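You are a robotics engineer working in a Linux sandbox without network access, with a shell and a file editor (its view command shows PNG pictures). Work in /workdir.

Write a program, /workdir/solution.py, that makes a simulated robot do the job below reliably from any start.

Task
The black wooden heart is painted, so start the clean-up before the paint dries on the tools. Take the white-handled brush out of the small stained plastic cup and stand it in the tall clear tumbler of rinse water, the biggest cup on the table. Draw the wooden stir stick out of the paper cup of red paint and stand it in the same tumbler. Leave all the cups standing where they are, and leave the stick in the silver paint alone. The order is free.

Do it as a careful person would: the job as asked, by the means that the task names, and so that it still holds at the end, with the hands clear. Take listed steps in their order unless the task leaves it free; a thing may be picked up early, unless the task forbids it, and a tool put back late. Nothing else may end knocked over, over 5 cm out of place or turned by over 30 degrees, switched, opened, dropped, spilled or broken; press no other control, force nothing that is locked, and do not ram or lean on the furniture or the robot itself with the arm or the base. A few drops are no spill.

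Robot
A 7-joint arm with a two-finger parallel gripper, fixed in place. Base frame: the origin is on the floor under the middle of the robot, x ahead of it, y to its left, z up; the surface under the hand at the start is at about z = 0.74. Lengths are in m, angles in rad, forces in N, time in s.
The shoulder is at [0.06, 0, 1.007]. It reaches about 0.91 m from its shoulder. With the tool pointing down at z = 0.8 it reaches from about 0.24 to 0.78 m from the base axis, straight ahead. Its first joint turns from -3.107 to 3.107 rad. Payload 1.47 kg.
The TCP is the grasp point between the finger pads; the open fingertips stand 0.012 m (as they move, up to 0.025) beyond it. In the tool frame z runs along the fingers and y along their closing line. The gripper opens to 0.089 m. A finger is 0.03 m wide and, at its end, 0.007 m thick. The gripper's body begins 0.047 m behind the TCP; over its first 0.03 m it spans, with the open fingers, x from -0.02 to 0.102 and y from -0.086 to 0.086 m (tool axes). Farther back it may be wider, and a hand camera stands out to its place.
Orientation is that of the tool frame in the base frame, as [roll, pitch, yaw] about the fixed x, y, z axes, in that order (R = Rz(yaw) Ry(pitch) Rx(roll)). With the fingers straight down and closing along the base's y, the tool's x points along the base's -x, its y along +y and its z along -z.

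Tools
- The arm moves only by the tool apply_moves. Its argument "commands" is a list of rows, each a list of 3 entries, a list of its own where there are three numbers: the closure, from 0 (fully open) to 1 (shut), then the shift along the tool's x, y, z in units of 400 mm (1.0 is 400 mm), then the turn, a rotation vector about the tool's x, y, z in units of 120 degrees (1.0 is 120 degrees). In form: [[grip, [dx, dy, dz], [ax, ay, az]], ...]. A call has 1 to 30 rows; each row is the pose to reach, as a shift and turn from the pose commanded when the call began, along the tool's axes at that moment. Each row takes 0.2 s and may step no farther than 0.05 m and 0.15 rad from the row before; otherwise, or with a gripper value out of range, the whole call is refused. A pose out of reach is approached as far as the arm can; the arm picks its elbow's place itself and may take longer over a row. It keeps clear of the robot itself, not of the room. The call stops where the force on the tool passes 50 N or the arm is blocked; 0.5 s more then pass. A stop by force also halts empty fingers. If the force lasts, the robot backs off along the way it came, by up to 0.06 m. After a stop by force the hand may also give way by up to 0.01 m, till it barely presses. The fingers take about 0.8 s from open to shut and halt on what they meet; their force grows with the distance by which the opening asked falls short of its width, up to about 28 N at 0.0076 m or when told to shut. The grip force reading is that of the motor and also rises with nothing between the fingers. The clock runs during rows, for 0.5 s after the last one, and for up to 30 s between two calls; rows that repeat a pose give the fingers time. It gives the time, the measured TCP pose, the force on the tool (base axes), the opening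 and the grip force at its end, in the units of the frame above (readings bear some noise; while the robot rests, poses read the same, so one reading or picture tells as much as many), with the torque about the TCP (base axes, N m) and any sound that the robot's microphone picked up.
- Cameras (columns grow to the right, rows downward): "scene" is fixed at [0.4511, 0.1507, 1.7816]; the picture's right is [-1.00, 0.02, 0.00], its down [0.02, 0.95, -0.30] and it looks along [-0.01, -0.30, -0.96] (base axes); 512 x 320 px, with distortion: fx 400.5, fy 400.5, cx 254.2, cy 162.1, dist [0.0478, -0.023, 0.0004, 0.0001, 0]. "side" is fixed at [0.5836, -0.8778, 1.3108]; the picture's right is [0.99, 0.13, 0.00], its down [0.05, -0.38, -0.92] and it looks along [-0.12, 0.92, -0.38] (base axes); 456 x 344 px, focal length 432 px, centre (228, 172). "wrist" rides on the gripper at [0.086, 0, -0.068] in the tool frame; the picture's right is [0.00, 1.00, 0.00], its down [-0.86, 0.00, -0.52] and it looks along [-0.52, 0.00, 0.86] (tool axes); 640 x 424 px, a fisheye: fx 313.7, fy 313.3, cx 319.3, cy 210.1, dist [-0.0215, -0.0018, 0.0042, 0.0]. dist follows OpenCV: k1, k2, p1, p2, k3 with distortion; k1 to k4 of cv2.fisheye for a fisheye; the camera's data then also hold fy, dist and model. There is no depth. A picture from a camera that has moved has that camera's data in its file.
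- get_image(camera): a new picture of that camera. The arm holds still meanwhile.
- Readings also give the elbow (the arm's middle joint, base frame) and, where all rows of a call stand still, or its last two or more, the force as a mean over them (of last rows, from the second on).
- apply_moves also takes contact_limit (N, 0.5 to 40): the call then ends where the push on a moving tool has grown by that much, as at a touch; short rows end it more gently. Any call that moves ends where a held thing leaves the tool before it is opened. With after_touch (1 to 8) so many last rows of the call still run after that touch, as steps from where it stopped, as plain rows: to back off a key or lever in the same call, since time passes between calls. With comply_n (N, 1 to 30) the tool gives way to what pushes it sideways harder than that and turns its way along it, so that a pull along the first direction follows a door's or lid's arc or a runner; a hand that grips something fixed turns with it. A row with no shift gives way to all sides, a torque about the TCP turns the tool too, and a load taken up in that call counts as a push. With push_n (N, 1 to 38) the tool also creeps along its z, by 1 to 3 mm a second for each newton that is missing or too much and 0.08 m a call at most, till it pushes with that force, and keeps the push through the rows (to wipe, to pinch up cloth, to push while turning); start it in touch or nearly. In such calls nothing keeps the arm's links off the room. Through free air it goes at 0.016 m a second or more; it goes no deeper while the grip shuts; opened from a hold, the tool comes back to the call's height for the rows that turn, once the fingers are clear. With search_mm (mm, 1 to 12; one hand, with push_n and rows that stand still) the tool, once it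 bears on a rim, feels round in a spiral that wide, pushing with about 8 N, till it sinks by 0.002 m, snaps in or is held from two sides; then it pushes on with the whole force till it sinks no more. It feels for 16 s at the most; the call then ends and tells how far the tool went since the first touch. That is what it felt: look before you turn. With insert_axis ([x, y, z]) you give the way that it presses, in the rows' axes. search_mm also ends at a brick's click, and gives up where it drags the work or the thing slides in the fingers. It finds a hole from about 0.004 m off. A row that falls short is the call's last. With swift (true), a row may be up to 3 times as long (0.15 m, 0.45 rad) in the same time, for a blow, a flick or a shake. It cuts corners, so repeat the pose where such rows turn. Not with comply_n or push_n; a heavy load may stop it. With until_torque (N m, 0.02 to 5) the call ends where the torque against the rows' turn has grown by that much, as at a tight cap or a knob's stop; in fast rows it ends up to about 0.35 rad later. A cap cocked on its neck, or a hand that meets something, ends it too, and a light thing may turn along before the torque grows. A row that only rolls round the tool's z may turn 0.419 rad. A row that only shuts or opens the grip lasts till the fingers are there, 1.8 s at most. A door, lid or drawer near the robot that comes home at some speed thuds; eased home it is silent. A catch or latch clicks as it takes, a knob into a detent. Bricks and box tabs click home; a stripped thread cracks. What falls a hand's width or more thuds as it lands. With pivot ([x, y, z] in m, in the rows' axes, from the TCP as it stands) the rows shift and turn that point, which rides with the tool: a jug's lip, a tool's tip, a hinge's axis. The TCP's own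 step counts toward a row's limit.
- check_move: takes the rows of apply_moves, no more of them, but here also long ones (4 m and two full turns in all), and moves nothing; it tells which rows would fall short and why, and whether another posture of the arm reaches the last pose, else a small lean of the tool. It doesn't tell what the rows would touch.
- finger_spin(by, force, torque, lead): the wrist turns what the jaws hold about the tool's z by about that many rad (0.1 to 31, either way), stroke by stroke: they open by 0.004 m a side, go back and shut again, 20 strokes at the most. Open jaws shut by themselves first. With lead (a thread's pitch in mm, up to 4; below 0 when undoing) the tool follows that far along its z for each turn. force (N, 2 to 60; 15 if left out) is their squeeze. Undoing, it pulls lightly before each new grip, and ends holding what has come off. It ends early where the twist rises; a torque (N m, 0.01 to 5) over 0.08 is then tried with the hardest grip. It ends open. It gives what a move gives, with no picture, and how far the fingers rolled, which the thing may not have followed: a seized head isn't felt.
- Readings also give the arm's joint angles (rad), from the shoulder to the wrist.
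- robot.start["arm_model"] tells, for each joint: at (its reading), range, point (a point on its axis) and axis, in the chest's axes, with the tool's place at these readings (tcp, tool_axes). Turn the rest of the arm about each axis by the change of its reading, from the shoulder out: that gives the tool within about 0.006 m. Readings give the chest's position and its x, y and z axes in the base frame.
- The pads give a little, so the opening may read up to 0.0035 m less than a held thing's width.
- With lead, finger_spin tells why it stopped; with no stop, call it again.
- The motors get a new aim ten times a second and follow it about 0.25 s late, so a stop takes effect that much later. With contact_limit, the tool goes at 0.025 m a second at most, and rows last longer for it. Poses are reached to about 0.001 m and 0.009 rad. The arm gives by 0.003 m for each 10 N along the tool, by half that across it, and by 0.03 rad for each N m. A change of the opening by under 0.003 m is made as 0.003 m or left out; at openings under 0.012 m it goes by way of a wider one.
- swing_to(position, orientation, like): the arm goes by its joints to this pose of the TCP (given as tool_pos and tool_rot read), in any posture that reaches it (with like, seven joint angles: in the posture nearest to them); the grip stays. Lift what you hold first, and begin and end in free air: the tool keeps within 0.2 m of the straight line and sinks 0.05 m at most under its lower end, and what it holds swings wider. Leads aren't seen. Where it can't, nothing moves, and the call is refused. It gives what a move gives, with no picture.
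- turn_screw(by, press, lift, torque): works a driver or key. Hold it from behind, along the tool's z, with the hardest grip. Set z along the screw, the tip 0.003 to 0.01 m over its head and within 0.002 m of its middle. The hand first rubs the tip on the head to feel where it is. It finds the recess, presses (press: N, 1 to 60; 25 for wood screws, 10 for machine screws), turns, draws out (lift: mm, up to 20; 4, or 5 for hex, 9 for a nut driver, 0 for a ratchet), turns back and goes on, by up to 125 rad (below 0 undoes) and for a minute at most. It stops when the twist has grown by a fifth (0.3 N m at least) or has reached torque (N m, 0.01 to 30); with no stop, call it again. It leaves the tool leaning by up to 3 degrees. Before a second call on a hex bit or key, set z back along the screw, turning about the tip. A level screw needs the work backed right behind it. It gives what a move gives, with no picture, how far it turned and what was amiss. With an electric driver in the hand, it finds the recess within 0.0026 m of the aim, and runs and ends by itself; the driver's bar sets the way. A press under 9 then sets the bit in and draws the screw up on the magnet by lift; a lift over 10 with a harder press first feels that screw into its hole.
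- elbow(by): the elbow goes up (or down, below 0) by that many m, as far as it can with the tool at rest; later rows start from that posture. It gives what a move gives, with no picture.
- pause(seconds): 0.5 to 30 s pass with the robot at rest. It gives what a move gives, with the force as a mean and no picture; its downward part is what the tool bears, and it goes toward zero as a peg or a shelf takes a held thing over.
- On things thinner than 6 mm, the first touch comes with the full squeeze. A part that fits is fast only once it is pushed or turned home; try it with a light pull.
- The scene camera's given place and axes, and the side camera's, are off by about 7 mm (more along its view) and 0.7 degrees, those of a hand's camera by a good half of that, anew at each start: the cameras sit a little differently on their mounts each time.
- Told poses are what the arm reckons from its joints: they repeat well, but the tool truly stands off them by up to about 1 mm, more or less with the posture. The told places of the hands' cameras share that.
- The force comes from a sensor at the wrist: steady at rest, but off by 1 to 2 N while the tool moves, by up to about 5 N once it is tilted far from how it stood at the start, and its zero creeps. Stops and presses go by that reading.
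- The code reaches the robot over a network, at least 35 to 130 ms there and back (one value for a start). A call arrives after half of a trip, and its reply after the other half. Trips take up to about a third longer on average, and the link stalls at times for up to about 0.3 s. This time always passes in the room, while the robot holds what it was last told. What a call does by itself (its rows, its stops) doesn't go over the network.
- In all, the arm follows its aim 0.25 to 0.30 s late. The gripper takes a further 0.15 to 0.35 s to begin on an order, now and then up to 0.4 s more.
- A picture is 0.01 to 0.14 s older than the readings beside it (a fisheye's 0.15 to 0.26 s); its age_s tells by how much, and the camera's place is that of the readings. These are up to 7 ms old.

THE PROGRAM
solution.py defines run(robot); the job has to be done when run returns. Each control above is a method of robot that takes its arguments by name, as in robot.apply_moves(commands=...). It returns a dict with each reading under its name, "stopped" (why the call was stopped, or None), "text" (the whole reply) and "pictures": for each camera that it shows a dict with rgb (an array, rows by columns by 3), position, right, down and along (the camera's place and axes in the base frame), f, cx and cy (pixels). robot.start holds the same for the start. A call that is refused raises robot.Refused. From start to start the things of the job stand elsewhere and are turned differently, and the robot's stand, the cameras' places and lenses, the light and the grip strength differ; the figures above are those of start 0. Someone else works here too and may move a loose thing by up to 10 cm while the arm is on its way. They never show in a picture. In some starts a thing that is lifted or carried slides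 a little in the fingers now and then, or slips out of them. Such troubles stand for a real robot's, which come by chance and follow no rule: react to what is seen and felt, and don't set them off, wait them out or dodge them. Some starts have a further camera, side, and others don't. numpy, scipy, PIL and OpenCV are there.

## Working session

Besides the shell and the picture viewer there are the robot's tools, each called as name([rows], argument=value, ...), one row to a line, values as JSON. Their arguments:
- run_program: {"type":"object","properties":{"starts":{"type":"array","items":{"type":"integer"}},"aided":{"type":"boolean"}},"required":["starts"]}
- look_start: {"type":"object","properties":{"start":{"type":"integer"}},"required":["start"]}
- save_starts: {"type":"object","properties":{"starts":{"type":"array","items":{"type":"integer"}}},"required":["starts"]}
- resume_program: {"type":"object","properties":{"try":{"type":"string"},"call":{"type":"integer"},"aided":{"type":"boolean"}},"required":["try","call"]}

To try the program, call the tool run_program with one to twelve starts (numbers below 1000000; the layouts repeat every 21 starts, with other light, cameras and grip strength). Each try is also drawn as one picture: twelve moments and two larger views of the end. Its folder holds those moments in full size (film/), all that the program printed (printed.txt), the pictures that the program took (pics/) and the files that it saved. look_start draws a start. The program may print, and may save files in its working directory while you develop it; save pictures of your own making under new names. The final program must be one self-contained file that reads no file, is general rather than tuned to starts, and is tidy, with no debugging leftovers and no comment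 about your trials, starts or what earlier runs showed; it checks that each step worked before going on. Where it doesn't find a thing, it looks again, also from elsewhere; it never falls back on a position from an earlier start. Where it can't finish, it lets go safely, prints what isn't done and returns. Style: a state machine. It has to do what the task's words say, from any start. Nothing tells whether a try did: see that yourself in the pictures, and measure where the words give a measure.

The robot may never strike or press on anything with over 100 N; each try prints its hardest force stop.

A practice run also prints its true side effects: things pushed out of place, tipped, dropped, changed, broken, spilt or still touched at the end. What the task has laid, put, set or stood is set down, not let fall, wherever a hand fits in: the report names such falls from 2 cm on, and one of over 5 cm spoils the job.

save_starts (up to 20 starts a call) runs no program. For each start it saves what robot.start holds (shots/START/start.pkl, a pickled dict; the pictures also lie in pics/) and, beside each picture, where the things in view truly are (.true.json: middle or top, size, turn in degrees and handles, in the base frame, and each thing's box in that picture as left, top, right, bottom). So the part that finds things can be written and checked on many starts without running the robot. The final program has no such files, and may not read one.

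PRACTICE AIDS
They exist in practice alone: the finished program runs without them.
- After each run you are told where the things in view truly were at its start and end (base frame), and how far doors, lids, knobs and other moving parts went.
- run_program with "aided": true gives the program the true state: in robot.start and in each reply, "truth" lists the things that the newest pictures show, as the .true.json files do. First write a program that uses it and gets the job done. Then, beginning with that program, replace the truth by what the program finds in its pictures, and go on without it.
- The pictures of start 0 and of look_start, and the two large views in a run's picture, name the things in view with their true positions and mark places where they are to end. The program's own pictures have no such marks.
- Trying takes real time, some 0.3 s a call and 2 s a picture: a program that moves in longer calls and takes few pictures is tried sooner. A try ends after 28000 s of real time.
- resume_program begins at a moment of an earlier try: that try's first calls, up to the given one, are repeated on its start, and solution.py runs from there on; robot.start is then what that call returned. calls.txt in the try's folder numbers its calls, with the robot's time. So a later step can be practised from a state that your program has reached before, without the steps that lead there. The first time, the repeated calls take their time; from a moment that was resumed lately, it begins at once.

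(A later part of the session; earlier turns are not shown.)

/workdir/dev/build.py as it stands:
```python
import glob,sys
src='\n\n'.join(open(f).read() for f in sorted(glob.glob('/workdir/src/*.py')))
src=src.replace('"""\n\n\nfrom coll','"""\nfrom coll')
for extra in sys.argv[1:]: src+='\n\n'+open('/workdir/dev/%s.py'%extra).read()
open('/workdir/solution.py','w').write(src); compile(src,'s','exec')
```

```bash
cd /workdir; cat src/10_geom.py src/20_arm.py src/30_view.py
```

```text
"""Stand the red paint's stir stick and the white-handled brush in the tumbler of rinse water.

The wrist camera looks over the table from several places. The tumbler is found by the circles of its rim and its
water, each tool as a line in space on which the pictures agree. A state machine (Job) then takes the tools in
turn: it measures one from close by, draws it out by its clean end, lowers it into the tumbler by touch, lets go
and looks whether it stands there. A step that fails leads back to looking. Lengths are in m, in the base frame.
"""
from collections import Counter
from dataclasses import dataclass, replace
from enum import Enum, auto
from functools import cached_property
from itertools import islice

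import cv2
import numpy as np
from scipy import ndimage, optimize
from scipy.spatial.transform import Rotation


# ----- Geometry -----

TABLE = 0.74
UP = np.array([0.0, 0.0, 1.0])
OPEN_WIDTH = 0.089
WRIST_LENGTH = 0.25
CAMERA_IN_TOOL = np.array([0.086, 0.0, -0.068])


def unit(v):
    v = np.asarray(v, float)
    return v / np.maximum(np.linalg.norm(v, axis=-1, keepdims=True), 1e-12)


def turn(axis, angle):
    return Rotation.from_rotvec(np.asarray(axis, float) * angle).as_matrix()


def frame(z, x_hint):
    """Rotation matrix with the given z axis and its x axis as near to x_hint as can be."""
    z = unit(z)
    x = unit(x_hint - z * np.dot(x_hint, z))
    return np.column_stack([x, np.cross(z, x), z])


def heading(angle):
    return np.stack([np.cos(angle), np.sin(angle), np.zeros_like(angle)], -1)


def angle_between(rot_a, rot_b):
    return np.arccos(np.clip((np.sum(rot_a * rot_b, axis=(-2, -1)) - 1) / 2, -1, 1))


class Kinematics:
    """The arm's chain, built from the model that the robot gives of itself."""

    def __init__(self, start):
        model = start["arm_model"]
        chest, axes = np.array(start["chest position"]), np.array(start["chest axes"]).T
        self.at = np.array(model["at"])
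        self.low, self.high = np.array(model["range"]).T
        self.low[3] = 0.52  # a bent elbow keeps some reach in hand
        self.points = np.array(model["point"]) @ axes.T + chest
        self.axes = unit(np.array(model["axis"]) @ axes.T)
        self.tcp = axes @ model["tcp"] + chest
        self.tool = Rotation.from_matrix(axes @ np.array(model["tool_axes"]).T).as_matrix()

    def forward(self, q):
        """TCP position and rotation, and each joint's point and axis."""
        steps = Rotation.from_rotvec(self.axes * (q - self.at)[:, None]).as_matrix()
        rot, shift, points, axes = np.eye(3), np.zeros(3), [], []
        for point, axis, step in zip(self.points, self.axes, steps):
            points.append(rot @ point + shift)
            axes.append(rot @ axis)
            rot = rot @ step
            shift = points[-1] - rot @ point
        return rot @ self.tcp + shift, rot @ self.tool, np.array(points), np.array(axes)

    def solve(self, pos, rot, q, margin=0.08):
        """Joint angles for a pose, reached from q with the elbow drawn upward; None if out of reach."""
        q = np.array(q, float)
        for _ in range(40):
            p, r, points, axes = self.forward(q)
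            error = np.r_[pos - p, 0.3 * Rotation.from_matrix(rot @ r.T).as_rotvec()]
            if np.linalg.norm(error) < 5e-4:
                return q
            jacobian = np.vstack([np.cross(axes, p - points).T, 0.3 * axes.T])
            inverse = jacobian.T @ np.linalg.inv(jacobian @ jacobian.T + 2e-4 * np.eye(6))
            pull = np.array([0, 0, -2 * min(np.linalg.norm(error), 0.1) * q[2], 0, 0, 0, 0])
            step = inverse @ error + pull - inverse @ (jacobian @ pull)
            q = np.clip(q + step / max(1, np.abs(step).max() / 0.4), self.low + margin, self.high - margin)
        return None

    def posture(self, pos, rot):
        """An upright posture for a pose, well inside the joints' ranges; None if there is none."""
        wrist = pos - WRIST_LENGTH * rot[:, 2]
        q = np.array([np.arctan2(wrist[1], wrist[0] - self.points[0][0]), 0, 0, 1.8, 0, 1.2, 0])
        twist = self.forward(q)[1].T @ rot
        q[6] = np.clip(np.arctan2(twist[1, 0] - twist[0, 1], twist[0, 0] + twist[1, 1]), -2.7, 2.7)
        return self.solve(pos, rot, q, margin=0.2)
# ----- Moving the arm -----

class Arm:
    """Moves of the tool in the base frame, each checked against the readings."""

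    def __init__(self, robot):
        self.robot = robot
        self.reading = robot.start
        self.kin = Kinematics(robot.start)
        self.closure = 1 - self.width / OPEN_WIDTH

    pos = property(lambda self: np.array(self.reading["tool_pos"], float))
    rot = property(lambda self: Rotation.from_euler("xyz", self.reading["tool_rot"]).as_matrix())
    joints = property(lambda self: np.array(self.reading["joint angles"], float))
    width = property(lambda self: self.reading["grip_width"])

    def row(self, pos, rot):
        shift = self.rot.T @ (pos - self.pos) / 0.4
        spin = Rotation.from_matrix(self.rot.T @ rot).as_rotvec() / np.radians(120)
        return [float(np.clip(self.closure, 0, 1)), shift.tolist(), spin.tolist()]

    def command(self, control, **arguments):
        """Run one of the robot's controls and keep its readings; False if it is refused."""
        try:
            self.reading = control(**arguments)
        except self.robot.Refused:
            return False
        return True

    def is_at(self, pos, rot):
        return np.linalg.norm(self.pos - pos) < 0.005 and angle_between(self.rot, rot) < 0.04

    def move(self, poses, step=0.04, **options):
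        """Go through the poses in straight lines; True if the last one is reached."""
        path = between((self.pos, self.rot), poses, step, 0.12)
        for first in range(0, len(path), 30):
            part = path[first:first + 30]
            accepted = self.command(self.robot.apply_moves, commands=[self.row(*pose) for pose in part], **options)
            if not accepted or self.reading["stopped"] or not self.is_at(*part[-1]):
                return False
        return True

    def can_move(self, poses):
        try:
            return "would fall short" not in self.robot.check_move(commands=[self.row(*pose) for pose in poses])
        except self.robot.Refused:
            return False

    def swing(self, pos, rot, like):
        """Go by the joints through free air, into the posture nearest to the given one."""
        angles = Rotation.from_matrix(rot).as_euler("xyz").tolist()
        self.command(self.robot.swing_to, position=pos.tolist(), orientation=angles, like=like.tolist())
        return self.is_at(pos, rot)

    def travel(self, pos, rot):
        """Swing to a pose in an upright posture, by way of one halfway if need be; True if it is reached."""
        like = self.kin.posture(pos, rot)
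        if like is None:
            return False
        if self.swing(pos, rot, like):
            return True
        halfway = (self.joints + like) / 2
        via, via_rot, _, _ = self.kin.forward(halfway)
        via[2] = max(via[2], pos[2], self.pos[2])
        return np.abs(like - halfway).max() > 0.7 and self.swing(via, via_rot, halfway) and self.swing(pos, rot, like)

    def set_opening(self, width):
        self.closure = 1 - width / OPEN_WIDTH
        self.command(self.robot.apply_moves, commands=[self.row(self.pos, self.rot)] * 2)


def between(start, poses, step, turn_step):
    """The way from start through the poses, cut into short steps."""
    path, (p0, r0) = [], start
    for p1, r1 in poses:
        spin = Rotation.from_matrix(r0.T @ r1).as_rotvec()
        n = int(max(1, np.ceil(np.linalg.norm(p1 - p0) / step), np.ceil(np.linalg.norm(spin) / turn_step)))
        path += [(p0 + (p1 - p0) * k / n, r0 @ turn(spin, k / n)) for k in range(1, n + 1)]
        p0, r0 = p1, r1
    return path
# ----- The hand and its pictures -----

def fingertip_reach(opening):
    """How far the fingertips stand beyond the TCP; they swing on links as the gripper shuts."""
    return np.sqrt(0.055 ** 2 - (opening / 2 - 0.009) ** 2) - 0.030


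def hand_boxes(opening):
    """The hand, wrist and camera as boxes in the tool frame, each (x from, to, y from, to, z from, to)."""
    gap, tip = opening / 2, fingertip_reach(opening)
    side = [(-0.015, 0.015, gap, gap + 0.007, tip - 0.012, tip),
            (-0.016, 0.016, gap, gap + 0.012, tip - 0.040, tip - 0.012),
            (-0.018, 0.018, gap, gap + 0.024, tip - 0.055, tip - 0.040),
            (-0.019, 0.019, gap, gap + 0.036, tip - 0.070, tip - 0.052),
            (-0.020, 0.020, 0.0, 0.062 + 0.55 * gap, -0.100, -0.047)]
    mirrored = [(x0, x1, -y1, -y0, z0, z1) for x0, x1, y0, y1, z0, z1 in side]
    return side + mirrored + [(-0.030, 0.030, -0.055, 0.055, -0.100, -0.062),
                              (-0.040, 0.040, -0.055, 0.055, -0.250, -0.100),
                              (-0.065, -0.040, -0.030, 0.030, -0.145, -0.100),
                              (-0.075, 0.075, -0.075, 0.075, -0.300, -0.200),
                              (0.060, 0.110, -0.025, 0.025, -0.100, -0.047)]


def box_points(boxes, spacing):
    """Points on the faces of the boxes."""
    points = []
    for box in boxes:
        ticks = [np.linspace(a, b, 2 + int((b - a) / spacing)) for a, b in zip(box[::2], box[1::2])]
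        grid = np.stack(np.meshgrid(*ticks, indexing="ij"), -1)
        inside = np.zeros(grid.shape[:3], bool)
        inside[1:-1, 1:-1, 1:-1] = True
        points.append(grid[~inside])
    return np.vstack(points)


def ramp(value, low, high):
    return np.clip((value - low) / (high - low), 0, 1)


def disc(diameter):
    return cv2.getStructuringElement(cv2.MORPH_ELLIPSE, (diameter, diameter))


class View:
    """One picture of the wrist camera: its geometry, and maps of what the pixels look like."""

    def __init__(self, picture, pos, rot, opening, mount_shift=np.zeros(3)):
        self.picture, self.pos, self.rot, self.opening = picture, pos, rot, opening
        self.eye = np.array(picture["position"]) + rot @ mount_shift
        self.axes = np.array([picture["right"], picture["down"], picture["along"]], float)
        self.shape = picture["rgb"].shape[:2]

    def project(self, points):
        """Pixel columns and rows of points in the base frame."""
        camera = self.picture
        local = (np.float32(points) - np.float32(self.eye)) @ np.float32(self.axes.T)
        radius = np.hypot(local[..., 0], local[..., 1]) + 1e-9
        angle = np.arctan2(radius, local[..., 2])
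        square = np.minimum(angle * angle, 2)
        k1, k2, k3, k4 = (float(k) for k in camera["dist"])
        scale = angle * (1 + square * (k1 + square * (k2 + square * (k3 + square * k4)))) / radius
        return (float(camera["cx"]) + float(camera["f"]) * scale * local[..., 0],
                float(camera["cy"]) + float(camera["fy"]) * scale * local[..., 1])

    def sample(self, image, points):
        """Values of a map at points in the base frame; zero outside the picture."""
        cols, rows = self.project(points)
        pad = -cols.size % 1024
        maps = [np.pad(a.ravel(), (0, pad)).reshape(-1, 1024) for a in (cols, rows)]
        values = cv2.remap(image, *maps, cv2.INTER_LINEAR)
        return values.reshape(-1, *image.shape[2:])[:cols.size].reshape(cols.shape + image.shape[2:])

    @cached_property
    def seen(self):
        """1 where the picture shows the room, 0 on the hand and outside the lens's circle."""
        mask = np.zeros(self.shape, np.uint8)
        cv2.circle(mask, (int(self.picture["cx"]), int(self.picture["cy"])), int(1.02 * self.picture["f"]), 1, -1)
        mask[int(0.92 * self.shape[0]):] = 0
        for box in hand_boxes(self.opening)[:11]:
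            corners = np.column_stack(self.project(self.pos + box_points([box], 1) @ self.rot.T))
            cv2.fillConvexPoly(mask, cv2.convexHull(np.round(corners).astype(np.int32)), 0)
        return cv2.erode(mask, disc(7)).astype(np.float32)

    @cached_property
    def colours(self):
        """Logarithms of brightness, red over green and green over blue, all zero for the table's paper."""
        rgb = cv2.GaussianBlur(self.picture["rgb"].astype(np.float32), (0, 0), 0.7) + 6
        pixels = rgb[self.seen > 0][::5]
        level = pixels.mean(1)
        paper = np.median(pixels[level > 0.8 * np.percentile(level, 95)], axis=0)
        red, green, blue = np.log(rgb / paper).transpose(2, 0, 1)
        return np.log((rgb / paper).mean(2)), red - green, green - blue

    @cached_property
    def bare(self):
        """1 on wide, even, pale stretches of the picture and the shadows' edges between them: the bare table."""
        light, warm, yellow = self.colours
        slope = np.hypot(*np.gradient(cv2.GaussianBlur(light, (0, 0), 1.1)))
        pale = (light > -0.9) & (np.hypot(warm, yellow) < 0.3) & (self.seen > 0)
        labels = ndimage.label(cv2.morphologyEx(np.uint8(pale & (slope < 0.013)), cv2.MORPH_OPEN, disc(7)))[0]
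        wide = np.float32((np.bincount(labels.ravel()) > 5000)[labels] & (labels > 0))
        return cv2.morphologyEx(wide, cv2.MORPH_CLOSE, disc(13)) * (pale & (slope < 0.026))

    @cached_property
    def stick_maps(self):
        """Channels: how wood-coloured a pixel is, whether it may be the stick's wood, or its red paint, and seen."""
        _, warm, yellow = self.colours
        blue_cast = cv2.blur(cv2.morphologyEx(warm, cv2.MORPH_OPEN, disc(15)), (5, 5)).clip(-0.12, 0)
        warm = warm - blue_cast
        wood = 1.5 * np.clip(np.minimum(warm, yellow), 0, 0.3) * (1 - ramp(np.maximum(warm, yellow), 0.5, 0.75))
        red = ramp(warm - np.maximum(yellow, 0), 0.15, 0.5)
        return np.dstack([wood, ramp(wood, 0.03, 0.12), red, self.seen])

    @cached_property
    def brush_maps(self):
        """Channels: how bright a pixel is, whether it may be the white handle, or the thin black neck, and seen."""
        light, warm, yellow = self.colours
        grey = 1 - ramp(np.hypot(warm, yellow), 0.25, 0.45)
        thin = ramp(cv2.morphologyEx(np.exp(light), cv2.MORPH_BLACKHAT, disc(19)), 0.08, 0.22)
        return np.dstack([light, grey * ramp(light, -0.7, -0.35),
                          grey * thin * ramp(-light, 0.35, 0.8), self.seen])


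def find_mount_shift(views):
    """How far the camera sits from its told place, from where the open fingertips appear; None if unseen."""
    view = views[0]
    darkness = 1 - ramp(np.exp(np.max([v.colours[0] for v in views], 0)), 0.3, 0.6)
    corners = np.array([[0.0145, side * (view.opening / 2 + 0.0035), 0.012] for side in (-1, 1)])
    corners = view.pos + corners @ view.rot.T
    found = []
    for col, row in np.column_stack(view.project(corners)).astype(int):
        window = darkness[row - 45:row + 50, col - 60:col + 60]
        labels = ndimage.label(ndimage.binary_opening(window > 0.5, np.ones((3, 5))))[0]
        finger = labels == np.bincount(labels[-1], minlength=2)[1:].argmax() + 1
        top = finger.any(1).argmax()
        if top < 3 or not 6 <= finger[top + 2].sum() <= 28:
            return None
        tip = (window * ndimage.binary_dilation(finger, iterations=2))[top - 3:top + 4]
        middle = ndimage.center_of_mass(tip)[1]
        edge = top + 3.5 - tip[:, int(middle) - 2:int(middle) + 4].sum(0).mean()
        found.append((col - 60 + middle, row - 45 + edge))
    fit = optimize.least_squares(
        lambda shift: (np.column_stack(view.project(corners - view.rot @ shift)) - found).ravel(),
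        np.full(3, 1e-3), diff_step=0.1, x_scale=1e-3)
    return fit.x if np.linalg.norm(fit.x) < 0.03 and np.abs(fit.fun).max() < 4 else None
```

```bash
cd /workdir; cat src/40_find.py; cat dev/slip4.py dev/shim.py
```

```text
# ----- Finding the tools, the tumbler and what is in the way -----

@dataclass(frozen=True)
class Kind:
    """A tool: a pale shaft from its top on, then a mark (paint or neck). Lengths count from the top."""
    name: str
    length: float
    width: float
    shaft: float
    mark: tuple
    grip: float
    flat: bool
    maps: str
    shaded: float  # how much a shaft that looks darker than the table counts
    faintest: float  # the least evidence that counts inside the tumbler, where little else looks like the tool


STICK = Kind("stir stick", length=0.114, width=0.010, shaft=0.059, mark=(0.064, 0.090), grip=0.012, flat=True,
             maps="stick_maps", shaded=0.0, faintest=0.05)
BRUSH = Kind("brush", length=0.160, width=0.008, shaft=0.091, mark=(0.095, 0.114), grip=0.022, flat=False,
             maps="brush_maps", shaded=0.8, faintest=0.13)
RIM_RADIUS, RIM_HEIGHT, BOTTOM_RADIUS, BOTTOM_HEIGHT = 0.043, 0.110, 0.033, 0.004
WATER_RADIUS, WATER_HEIGHTS = 0.038, (0.026, 0.036, 0.046)
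TALLEST = 0.19
SURE, LIKELY, POSSIBLE = 0.45, 0.36, 0.24  # scores of a tool in pictures
WORKSPACE = (0.1, 1.0, -0.85, 0.85)


@dataclass
class Rod:
    """Where a tool is: its top end and the direction from its foot to its top."""
    kind: Kind
    top: np.ndarray
    axis: np.ndarray
    score: float = 0.0

    def point(self, from_top):
        return self.top - np.multiply.outer(from_top, self.axis)

    foot = property(lambda self: self.point(self.kind.length))
    middle = property(lambda self: self.point(self.kind.length / 2))
    lies = property(lambda self: self.top[2] < TABLE + 0.025)

    def line(self):
        return self.point(np.linspace(0, self.kind.length, 25))

    def transformed(self, pos, rot=np.eye(3)):
        return Rod(self.kind, pos + rot @ self.top, rot @ self.axis, self.score)

    def stands_in(self, tumbler):
        offset = self.foot - tumbler
        return np.hypot(*offset[:2]) < RIM_RADIUS + 0.005 and offset[2] < 0.03 and self.axis[2] > 0.6


def best_first(rods):
    return sorted(rods, key=lambda rod: -rod.score)


def soft(value, scale):
    value = np.maximum(value, 0)
    return value / (value + scale)


def rod_evidence(kind, view, tops, axes):
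    """For many guesses of a tool: how well its shaft, mark and end show in a view, and how much is in view."""
    along = np.r_[np.linspace(0.003, kind.shaft - 0.003, 12), np.linspace(*kind.mark, 4), -0.003, -0.007]
    across = np.array([-0.75, -0.25, 0, 0.25, 0.75]) * kind.width
    spine = tops[:, None] - along[:, None] * axes[:, None]
    sideways = np.cross(axes, unit(tops - view.eye))
    values = view.sample(getattr(view, kind.maps), spine[:, :, None] + across[:, None] * unit(sideways)[:, None, None])
    level, looks, mark, seen = np.moveaxis(values, -1, 0)
    seen = seen.min(2) * ramp(np.linalg.norm(sideways, axis=1, keepdims=True), 0.08, 0.25)
    inner = np.float32([0, 0.15, 0.7, 0.15, 0])
    contrast = (level @ inner)[..., None] - level[..., ::4]
    bright, dark = (np.sqrt(soft(side, 0.08).prod(2)) for side in (contrast, -contrast - 0.01))
    ridge = np.maximum(bright, kind.shaded * dark) * (looks @ inner) * seen
    shaft = ridge[:, :12].sum(1) / np.maximum(seen[:, :12].sum(1), 6)
    marked = ((mark @ inner) * (1 - kind.shaded * (1 - ramp(dark, 0.2, 0.7))) * seen)[:, 12:16].mean(1)
    return shaft, marked, ridge[:, 16:].mean(1), seen[:, :12].mean(1)


def rod_score(kind, views, tops, axes, mark_weight=0.85):
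    """Agreement of the three best views with each guess, from 0 to about 0.8; it takes two to score fully."""
    evidence = np.stack([rod_evidence(kind, view, tops, axes) for view in views], 1)
    best = np.argsort(-evidence[0] * (0.25 + evidence[1]) - 1e-3 * evidence[3], axis=0)[:3]
    shaft, marked, beyond, seen = np.take_along_axis(evidence, best[None], 1)
    weight = seen / np.maximum(seen.sum(0), 1.9)
    shaft, beyond = (shaft * weight).sum(0), (beyond * weight).sum(0)
    marked = np.sort(marked, axis=0)[-2:].mean(0)
    lowest = np.minimum(tops[:, 2], tops[:, 2] - kind.length * axes[:, 2]) - TABLE
    unsupported = np.abs(lowest - np.clip(lowest, -0.008, 0.065))
    return (shaft - 0.25 * beyond) * (1 - mark_weight * (1 - marked)) - 20 * unsupported


def refine_rod(rod, views):
    """Improve a guess by a random search that narrows round by round and heeds the mark more and more."""
    random = np.random.default_rng(0)
    half = rod.kind.shaft / 2
    middle, axis = rod.point(half), rod.axis
    for spread, mark_weight in zip(np.geomspace(0.0035, 0.0004, 10), np.linspace(0.3, 1.2, 10).clip(0, 0.85)):
        middles = middle + spread * (random.normal(size=(160, 3)) + 2 * random.normal(size=(160, 1)) * axis)
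        axes = unit(axis + 0.7 * spread / half * random.normal(size=(160, 3)))
        middles[0], axes[0] = middle, axis
        scores = rod_score(rod.kind, views, middles + half * axes, axes, mark_weight)
        best = np.argsort(-scores)[:4]
        middle, axis = middles[best].mean(0), unit(axes[best].mean(0))
    return Rod(rod.kind, middle + half * axis, axis, scores[best].mean())


def refine_best(guesses, views):
    """The best few of many guesses, improved, best first."""
    for keep in (25, 8):
        guesses = [refine_rod(guess, views) for guess in best_first(guesses)[:keep]]
    return best_first(guesses)


def lattice(area, step, heights):
    """Points over an area (x from, to, y from, to), indexed by x, y and height."""
    ticks = np.arange(area[0], area[1], step), np.arange(area[2], area[3], step), np.atleast_1d(heights)
    return np.stack(np.meshgrid(*ticks, indexing="ij"), -1).astype(np.float32)


def around(point, reach):
    return point[0] - reach, point[0] + reach, point[1] - reach, point[1] + reach


def joint_map(kind, view):
    """How much each pixel looks like the place where a tool's shaft meets its mark."""
    level, looks, mark, seen = cv2.split(getattr(view, kind.maps))
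    bright, dark = (cv2.morphologyEx(level, way, disc(15)) for way in (cv2.MORPH_TOPHAT, cv2.MORPH_BLACKHAT))
    ridge = cv2.blur(soft(np.maximum(bright, 0.5 * kind.shaded * dark) - 0.02, 0.1) * looks * seen, (3, 3))
    joint = np.zeros_like(ridge)
    for way in heading(np.arange(32) * np.pi / 16)[:, :2]:
        shaft = sum(np.roll(ridge, np.round(pixels * way).astype(int), (0, 1)) for pixels in range(3, 28, 4)) / 7
        marked = sum(np.roll(mark, np.round(pixels * way).astype(int), (0, 1)) for pixels in (-2, -5)) / 2
        joint = np.maximum(joint, shaft * shaft * marked)
    return np.dstack([cv2.GaussianBlur(np.sqrt(joint), (0, 0), 1.2) * seen, seen])


def emptiness(views, points):
    """1 for the points through which some picture shows the bare table."""
    return np.max([view.sample(view.bare, points) for view in views], 0)


def find_rods(kind, views, area, earlier=()):
    """Likely places of a tool in an area, best first: lines through points where the views show its mark begin.

    With earlier pictures, only points on the table that were empty in them count.
    """
    points = lattice(area, 0.003, np.arange(TABLE - 0.003, TABLE + (0.012 if earlier else 0.09), 0.003))
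    votes, count = np.moveaxis(sum(view.sample(joint_map(kind, view), points) for view in views), -1, 0)
    volume = votes / np.maximum(count, 2) * (emptiness(earlier, points) if earlier else 1)
    seeds = np.argwhere((volume == ndimage.maximum_filter(volume, 5)) & (volume > 0.1))
    seeds = seeds[np.argsort(-volume[tuple(seeds.T)])[:50]]
    rise = np.linspace(0, 1, 900) ** 1.2
    axes = heading(2.39996 * np.arange(len(rise))) * np.sqrt(1 - rise ** 2)[:, None] + np.outer(rise, UP)
    guesses = []
    for point in points[tuple(seeds.T)]:
        tops = point + (kind.shaft + 0.002) * axes
        scores = rod_score(kind, views, tops, axes, mark_weight=0.3)
        for _ in range(2):
            k = scores.argmax()
            guesses.append(Rod(kind, tops[k], axes[k], scores[k]))
            scores[axes @ axes[k] > 0.9] = -1
    return refine_best(guesses, views)


def shafts_and_marks(rod, views):
    return np.hstack([rod_evidence(rod.kind, view, rod.top[None], rod.axis[None])[:2] for view in views])


def find_rod(kind, views, area, least, guess=None, doubted=(), earlier=()):
    """The tool in an area, or None. It takes the least score, the shaft in two views and the mark in one.

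    A tool that has fallen scores higher where the earlier pictures showed the table empty.
    """
    rods = find_rods(kind, views, area) + ([refine_rod(guess, views)] if guess else [])
    if earlier:
        rods = [replace(rod, score=rod.score + 0.2 * ramp(emptiness(earlier, rod.line()).mean(), 0.5, 1))
                for rod in rods + find_rods(kind, views, area, earlier)]
    for rod in best_first(rods):
        shafts, marks = shafts_and_marks(rod, views)
        fresh = all(np.linalg.norm(rod.middle - other.middle) > 0.03 for other in doubted if other.kind is kind)
        if rod.score > least and np.sum(shafts > 0.2) > 1 and marks.max() > 0.5 and (fresh or rod.score > SURE):
            return rod
    return None


def find_standing(kind, views, tumbler):
    """The tool as it stands in the tumbler, or None; the search begins with lines from the bottom to the rim."""
    feet = lattice(around(tumbler, BOTTOM_RADIUS), 0.004, TABLE + BOTTOM_HEIGHT).reshape(-1, 3)
    feet = feet[np.linalg.norm(feet - tumbler, axis=1) < BOTTOM_RADIUS][:, None]
    axes = unit(tumbler + RIM_HEIGHT * UP + (RIM_RADIUS - 0.002) * heading(np.arange(60) * np.pi / 30) - feet)
    tops, axes = (feet + kind.length * axes).reshape(-1, 3), axes.reshape(-1, 3)
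    scores = rod_score(kind, views, tops, axes, mark_weight=0.6)
    for rod in refine_best([Rod(kind, *guess) for guess in zip(tops, axes, scores)], views):
        if rod.stands_in(tumbler) and rod.score * shafts_and_marks(rod, views)[1].mean() > kind.faintest:
            return rod
    return None


def find_shift(rod, view):
    """The level shift of a tool that fits one picture best, and how well it fits."""
    shifts = lattice(around((0, 0), 0.024), 0.001, 0).reshape(-1, 3)
    axes = np.tile(rod.axis, (len(shifts), 1))
    scores = 1.9 * rod_score(rod.kind, [view], rod.top + shifts, axes, mark_weight=0.3)
    best = np.argmax(scores - 3 * np.linalg.norm(shifts, axis=1))
    return shifts[best], scores[best]


def circle_votes(view, area, step, height, radius, water):
    """For each centre in an area: how much of a level circle round it lies on an edge, and is in view.

    The edge of the water is darker inside and has grey within it; the rim's may be of either kind.
    """
    maps = np.dstack([*view.colours, view.seen])
    light, warm, yellow, seen = np.moveaxis(view.sample(maps, lattice(area, step, TABLE + height)[:, :, 0]), -1, 0)
    seen = cv2.erode(np.ascontiguousarray(seen), disc(3))
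    dx, dy = np.gradient(ndimage.gaussian_filter(light, 0.0008 / step), step)
    size = int(radius / step) + 5
    x, y = np.mgrid[-size:size + 1, -size:size + 1] * step
    distance, angle = np.hypot(x, y), np.arctan2(y, x)
    ring = np.exp(-0.5 * ((distance - radius) / (0.0008 + 0.3 * step)) ** 2)
    ring /= ring.sum()

    def total(image, kernel):
        return cv2.filter2D((image * seen).astype(np.float32), -1, kernel, borderType=cv2.BORDER_CONSTANT)

    if water:
        strength = np.sqrt(dx * dx + dy * dy + 12 ** 2)
        votes = total(dx / strength, ring * np.cos(angle)) + total(dy / strength, ring * np.sin(angle))
        grey = (np.hypot(warm, yellow) < 0.25) & (light > -1.1)
        inside = (distance < radius) / np.sum(distance < radius)
        votes *= ramp(total(grey, inside) / (total(1, inside) + 1e-3), 0.5, 0.75)
    else:
        strength = dx * dx + dy * dy + 7 ** 2
        votes = (total((dx * dx - dy * dy) / strength, ring * np.cos(2 * angle))
                 + total(2 * dx * dy / strength, ring * np.sin(2 * angle)))
    return np.array([votes, total(1, ring)])


def tumbler_scores(views, area, step):
    """For each place in an area: how well the views show the tumbler's rim and water there, up to about 0.8."""
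    def agreement(*circle):
        votes, count = sum(circle_votes(view, area, step, *circle) for view in views)
        return np.maximum(votes, 0) / np.maximum(count, 0.55 * min(len(views), 3))

    water = np.max([agreement(height, WATER_RADIUS, True) for height in WATER_HEIGHTS], 0)
    return np.sqrt(agreement(RIM_HEIGHT, RIM_RADIUS, False) * cv2.dilate(water, disc(1 + 2 * round(0.004 / step))))


def find_tumblers(views, area):
    """Likely places of the tumbler's foot in a wide area, best first, with their scores."""
    places, scores = lattice(area, 0.002, TABLE)[:, :, 0], tumbler_scores(views, area, 0.002)
    peaks = scores == ndimage.maximum_filter(scores, 40)
    return sorted(zip(places[peaks].astype(float), scores[peaks]), key=lambda found: -found[1])[:3]


def follow_tumbler(views, tumbler):
    """The best place of the tumbler's foot near its known one, which is favoured, and the score there."""
    area = around(tumbler, 0.17)
    places, scores = lattice(area, 0.001, TABLE).reshape(-1, 3), tumbler_scores(views, area, 0.001).ravel()
    favoured = scores * np.where(np.linalg.norm(places - tumbler, axis=1) < 0.009, 1.3, 1)
    best = favoured.argmax()
    return places[best].astype(float), scores[best]


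class Clutter:
    """How likely each place round a point is taken by something, or lies under something.

    A place is free if any picture shows the bare table through it or nothing joins it to the table, and likely
    free if its colour differs from picture to picture.
    """
    STEP = 0.006

    def __init__(self, views, centre):
        self.cells = lattice(around(centre, 0.3), self.STEP, np.arange(TABLE + 0.008, TABLE + TALLEST, self.STEP))
        hidden = sum(view.sample(view.bare, self.cells) for view in views) < 0.99
        labels = ndimage.label(hidden, np.ones((3, 3, 3)))[0]
        hidden &= np.isin(labels, labels[:, :, 0])
        values = np.array([view.sample(np.dstack([*view.colours, view.seen]), self.cells[hidden]) for view in views])
        colours, seen = values[..., :3] * (0.6, 1, 1), values[..., 3:]
        weights = seen / (seen.sum(0) + 1e-3)
        spread = (np.abs(colours - (colours * weights).sum(0)) * weights).sum(0).max(1)
        self.risk = np.zeros(hidden.shape)
        self.risk[hidden] = 1 - 0.92 * ramp(spread, 0.08, 0.22)
        self.risk = np.maximum.accumulate(self.risk[:, :, ::-1], axis=2)[:, :, ::-1]

    def near(self, points, radius):
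        return np.any([np.linalg.norm(self.cells[:, :, 0, :2] - p[:2], axis=-1) < radius for p in points], axis=0)

    def clear(self, points, radius, above):
        self.risk[self.near(points, radius)] *= self.cells[0, 0, :, 2] < above

    def fill(self, points, radius, below):
        self.risk[self.near(points, radius)] = self.cells[0, 0, :, 2] < below

    def crowding(self, points):
        """The risk of each row of points, summed."""
        cells = np.moveaxis((points - self.cells[0, 0, 0]) / self.STEP, -1, 0)
        return ndimage.map_coordinates(ndimage.gaussian_filter(self.risk, 1.7), cells, order=1).sum(-1)
DONE=set()
def HOOK(s,n,spy):
    a=s.arm; seed=int(spy.start['pictures']['wrist']['rgb'].astype(int).sum())%100003
    rng=np.random.default_rng(seed); kind=STICK; f=rng.choice([0.25,0.4,0.55,0.7])
    if n=='carry' and s.kind is kind and not DONE:
        DONE.add(1); dbg('HOOK slip',kind.name,f)
        p=at_height(a.pos+(s.tumbler-a.pos)*f,a.pos[2])
        a.move([(p,a.rot)]); a.set_opening(0.025); a.set_opening(0)
        t=spy.get_image(camera='scene'); dbg(spy.T[NAMES[kind]],s.tumbler)
    if n=='locate' and s.kind is BRUSH: s.todo.clear(); return State.CHOOSE
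import pickle, builtins, time, traceback
np.set_printoptions(suppress=True,precision=4,linewidth=200)
def dbg(*a):
    with open('dbg.txt','a') as f: builtins.print(*a,file=f)
NAMES={STICK:'red stir stick',BRUSH:'art brush'}
class Spy:
    def __init__(s,r): s.r=r; s.start=r.start; s.Refused=r.Refused; s.T={}; s.last=r.start; s.upd(r.start); s.n=0
    def upd(s,rep):
        tr=rep.get('truth')
        if tr is None: return []
        tr=tr['things'] if isinstance(tr,dict) else tr
        s.T.update({t['name']:t for t in tr}); return tr
    def __getattr__(s,n):
        f=getattr(s.r,n)
        def g(**k):
            s.n+=1
            try: rep=f(**k)
            except s.Refused as e: dbg('    REFUSED',n,str(e)[:200]); raise
            if n=='check_move':
                if 'would fall short' in rep: dbg('    check:',rep['text'][:300])
            elif n=='get_image': s.now=s.upd(rep)
            else:
                s.last=rep
                dbg('    #%d'%s.n,n[:5],rep['time_s'],rep['tool_pos'],np.round(rep['joint angles'],1).tolist(),rep['grip_width'],rep['ft_force'],(rep['stopped'] or '')[:110],rep.get('sound',''))
            return rep
        return g
def tpose(t,kind):
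    az=np.radians(t['yaw']-90); k=np.radians(t['tilt']); u=np.array([np.cos(az)*np.sin(k),np.sin(az)*np.sin(k),np.cos(k)])
    return np.array(t['centre']),u
def run(robot):
    spy=Spy(robot); LOG=[]; G=globals()
    class J(Job):
        def look(s):
            v=Job.look(s); p=dict(v.picture); p.update(truth=spy.now,tool=(v.pos,v.rot),grip=v.opening,tag=s.tag,kind=s.todo[0].name,shift=s.mount_shift,tumbler=s.tumbler,
                 held=None if not s.held else (s.held.top,s.held.axis),rod=None if not s.rods.get(s.kind) else (s.rods[s.kind].top,s.rods[s.kind].axis)); LOG.append(p)
            if s.held:
                t=[t for t in spy.now if t['name']==NAMES[s.kind]]
                if t: dbg('   inhand middle true',v.rot.T@(t[0]['centre']-v.pos),'est',s.held.middle)
            return v
    for st in State:
        if st is State.FINISHED: continue
        def mk(n):
            def f(s):
                s.tag=n; dbg('==',n,s.todo[0].name if s.todo else '',spy.last['time_s'])
                if 'HOOK' in G:
                    r=HOOK(s,n,spy)
                    if r: return r
                r=getattr(Job,n)(s)
                if n=='approach' and s.pick: dbg('   pick z',s.pick.rot[:,2],'x',s.pick.rot[:,0],'slant',np.degrees(np.arccos(-s.pick.rot[:,2]@s.rods[s.kind].axis)).round() if s.todo and s.rods.get(s.kind) else '')
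                if n=='carry' and s.place and s.held: dbg('   place z',s.place.rot[:,2],'x',s.place.rot[:,0],'axis',s.place.rot@s.held.axis,'foot',s.place.down+s.place.rot@s.held.foot-s.tumbler)
                return r
            return f
        setattr(J,st.name.lower(),mk(st.name.lower()))
    def wrap(name,show):
        f=G[name]
        def g(*a,**k):
            t0=time.time(); r=f(*a,**k); dbg('  ',name,'%.1fs'%(time.time()-t0),show(r,*a)); return r
        G[name]=g
    def err(r):
        t=spy.T.get(NAMES[r.kind]); return '%.2f mid %s ax %s'%(r.score,r.middle.round(3),r.axis.round(2))+(' err %s'%(r.middle-t['centre']) if t else '')
    wrap('find_rods',lambda r,*a:[round(float(x.score),2) for x in r[:4]])
    wrap('find_rod',lambda r,*a:(a[0].name,err(r) if r else None))
    wrap('follow_tumbler',lambda r,*a:('%.2f'%r[1],((r[0]-a[1])[:2]*1000).round(),'err',(r[0][:2]-spy.T['rinse cup']['centre'][:2]).round(3)*1000 if 'rinse cup' in spy.T else ''))
    wrap('find_standing',lambda r,*a:(a[0].name,err(r) if r else None))
    wrap('find_shift',lambda r,*a:r)
    wrap('find_mount_shift',lambda r,*a:r)
    wrap('find_tumblers',lambda r,*a:([round(float(x[1]),2) for x in r],r[0][0],r[0][0][:2]-spy.T['rinse cup']['centre'][:2] if 'rinse cup' in spy.T else ''))
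    try: J(spy).run()
    except Exception: dbg(traceback.format_exc()); print('CRASH')
    pickle.dump(LOG,open('log.pkl','wb'))
```

```bash
cd /workdir; python3 dev/build.py shim slip4; ls runs | tail -20
```

```text
034_start166
034_start167
034_start168
034_start169
034_start170
034_start171
034_start172
035_start170
036_start151
036_start161
036_start162
036_start163
036_start165
036_start168
036_start170
037_start151
037_start170
038_start154
039_start154
040_start154
```

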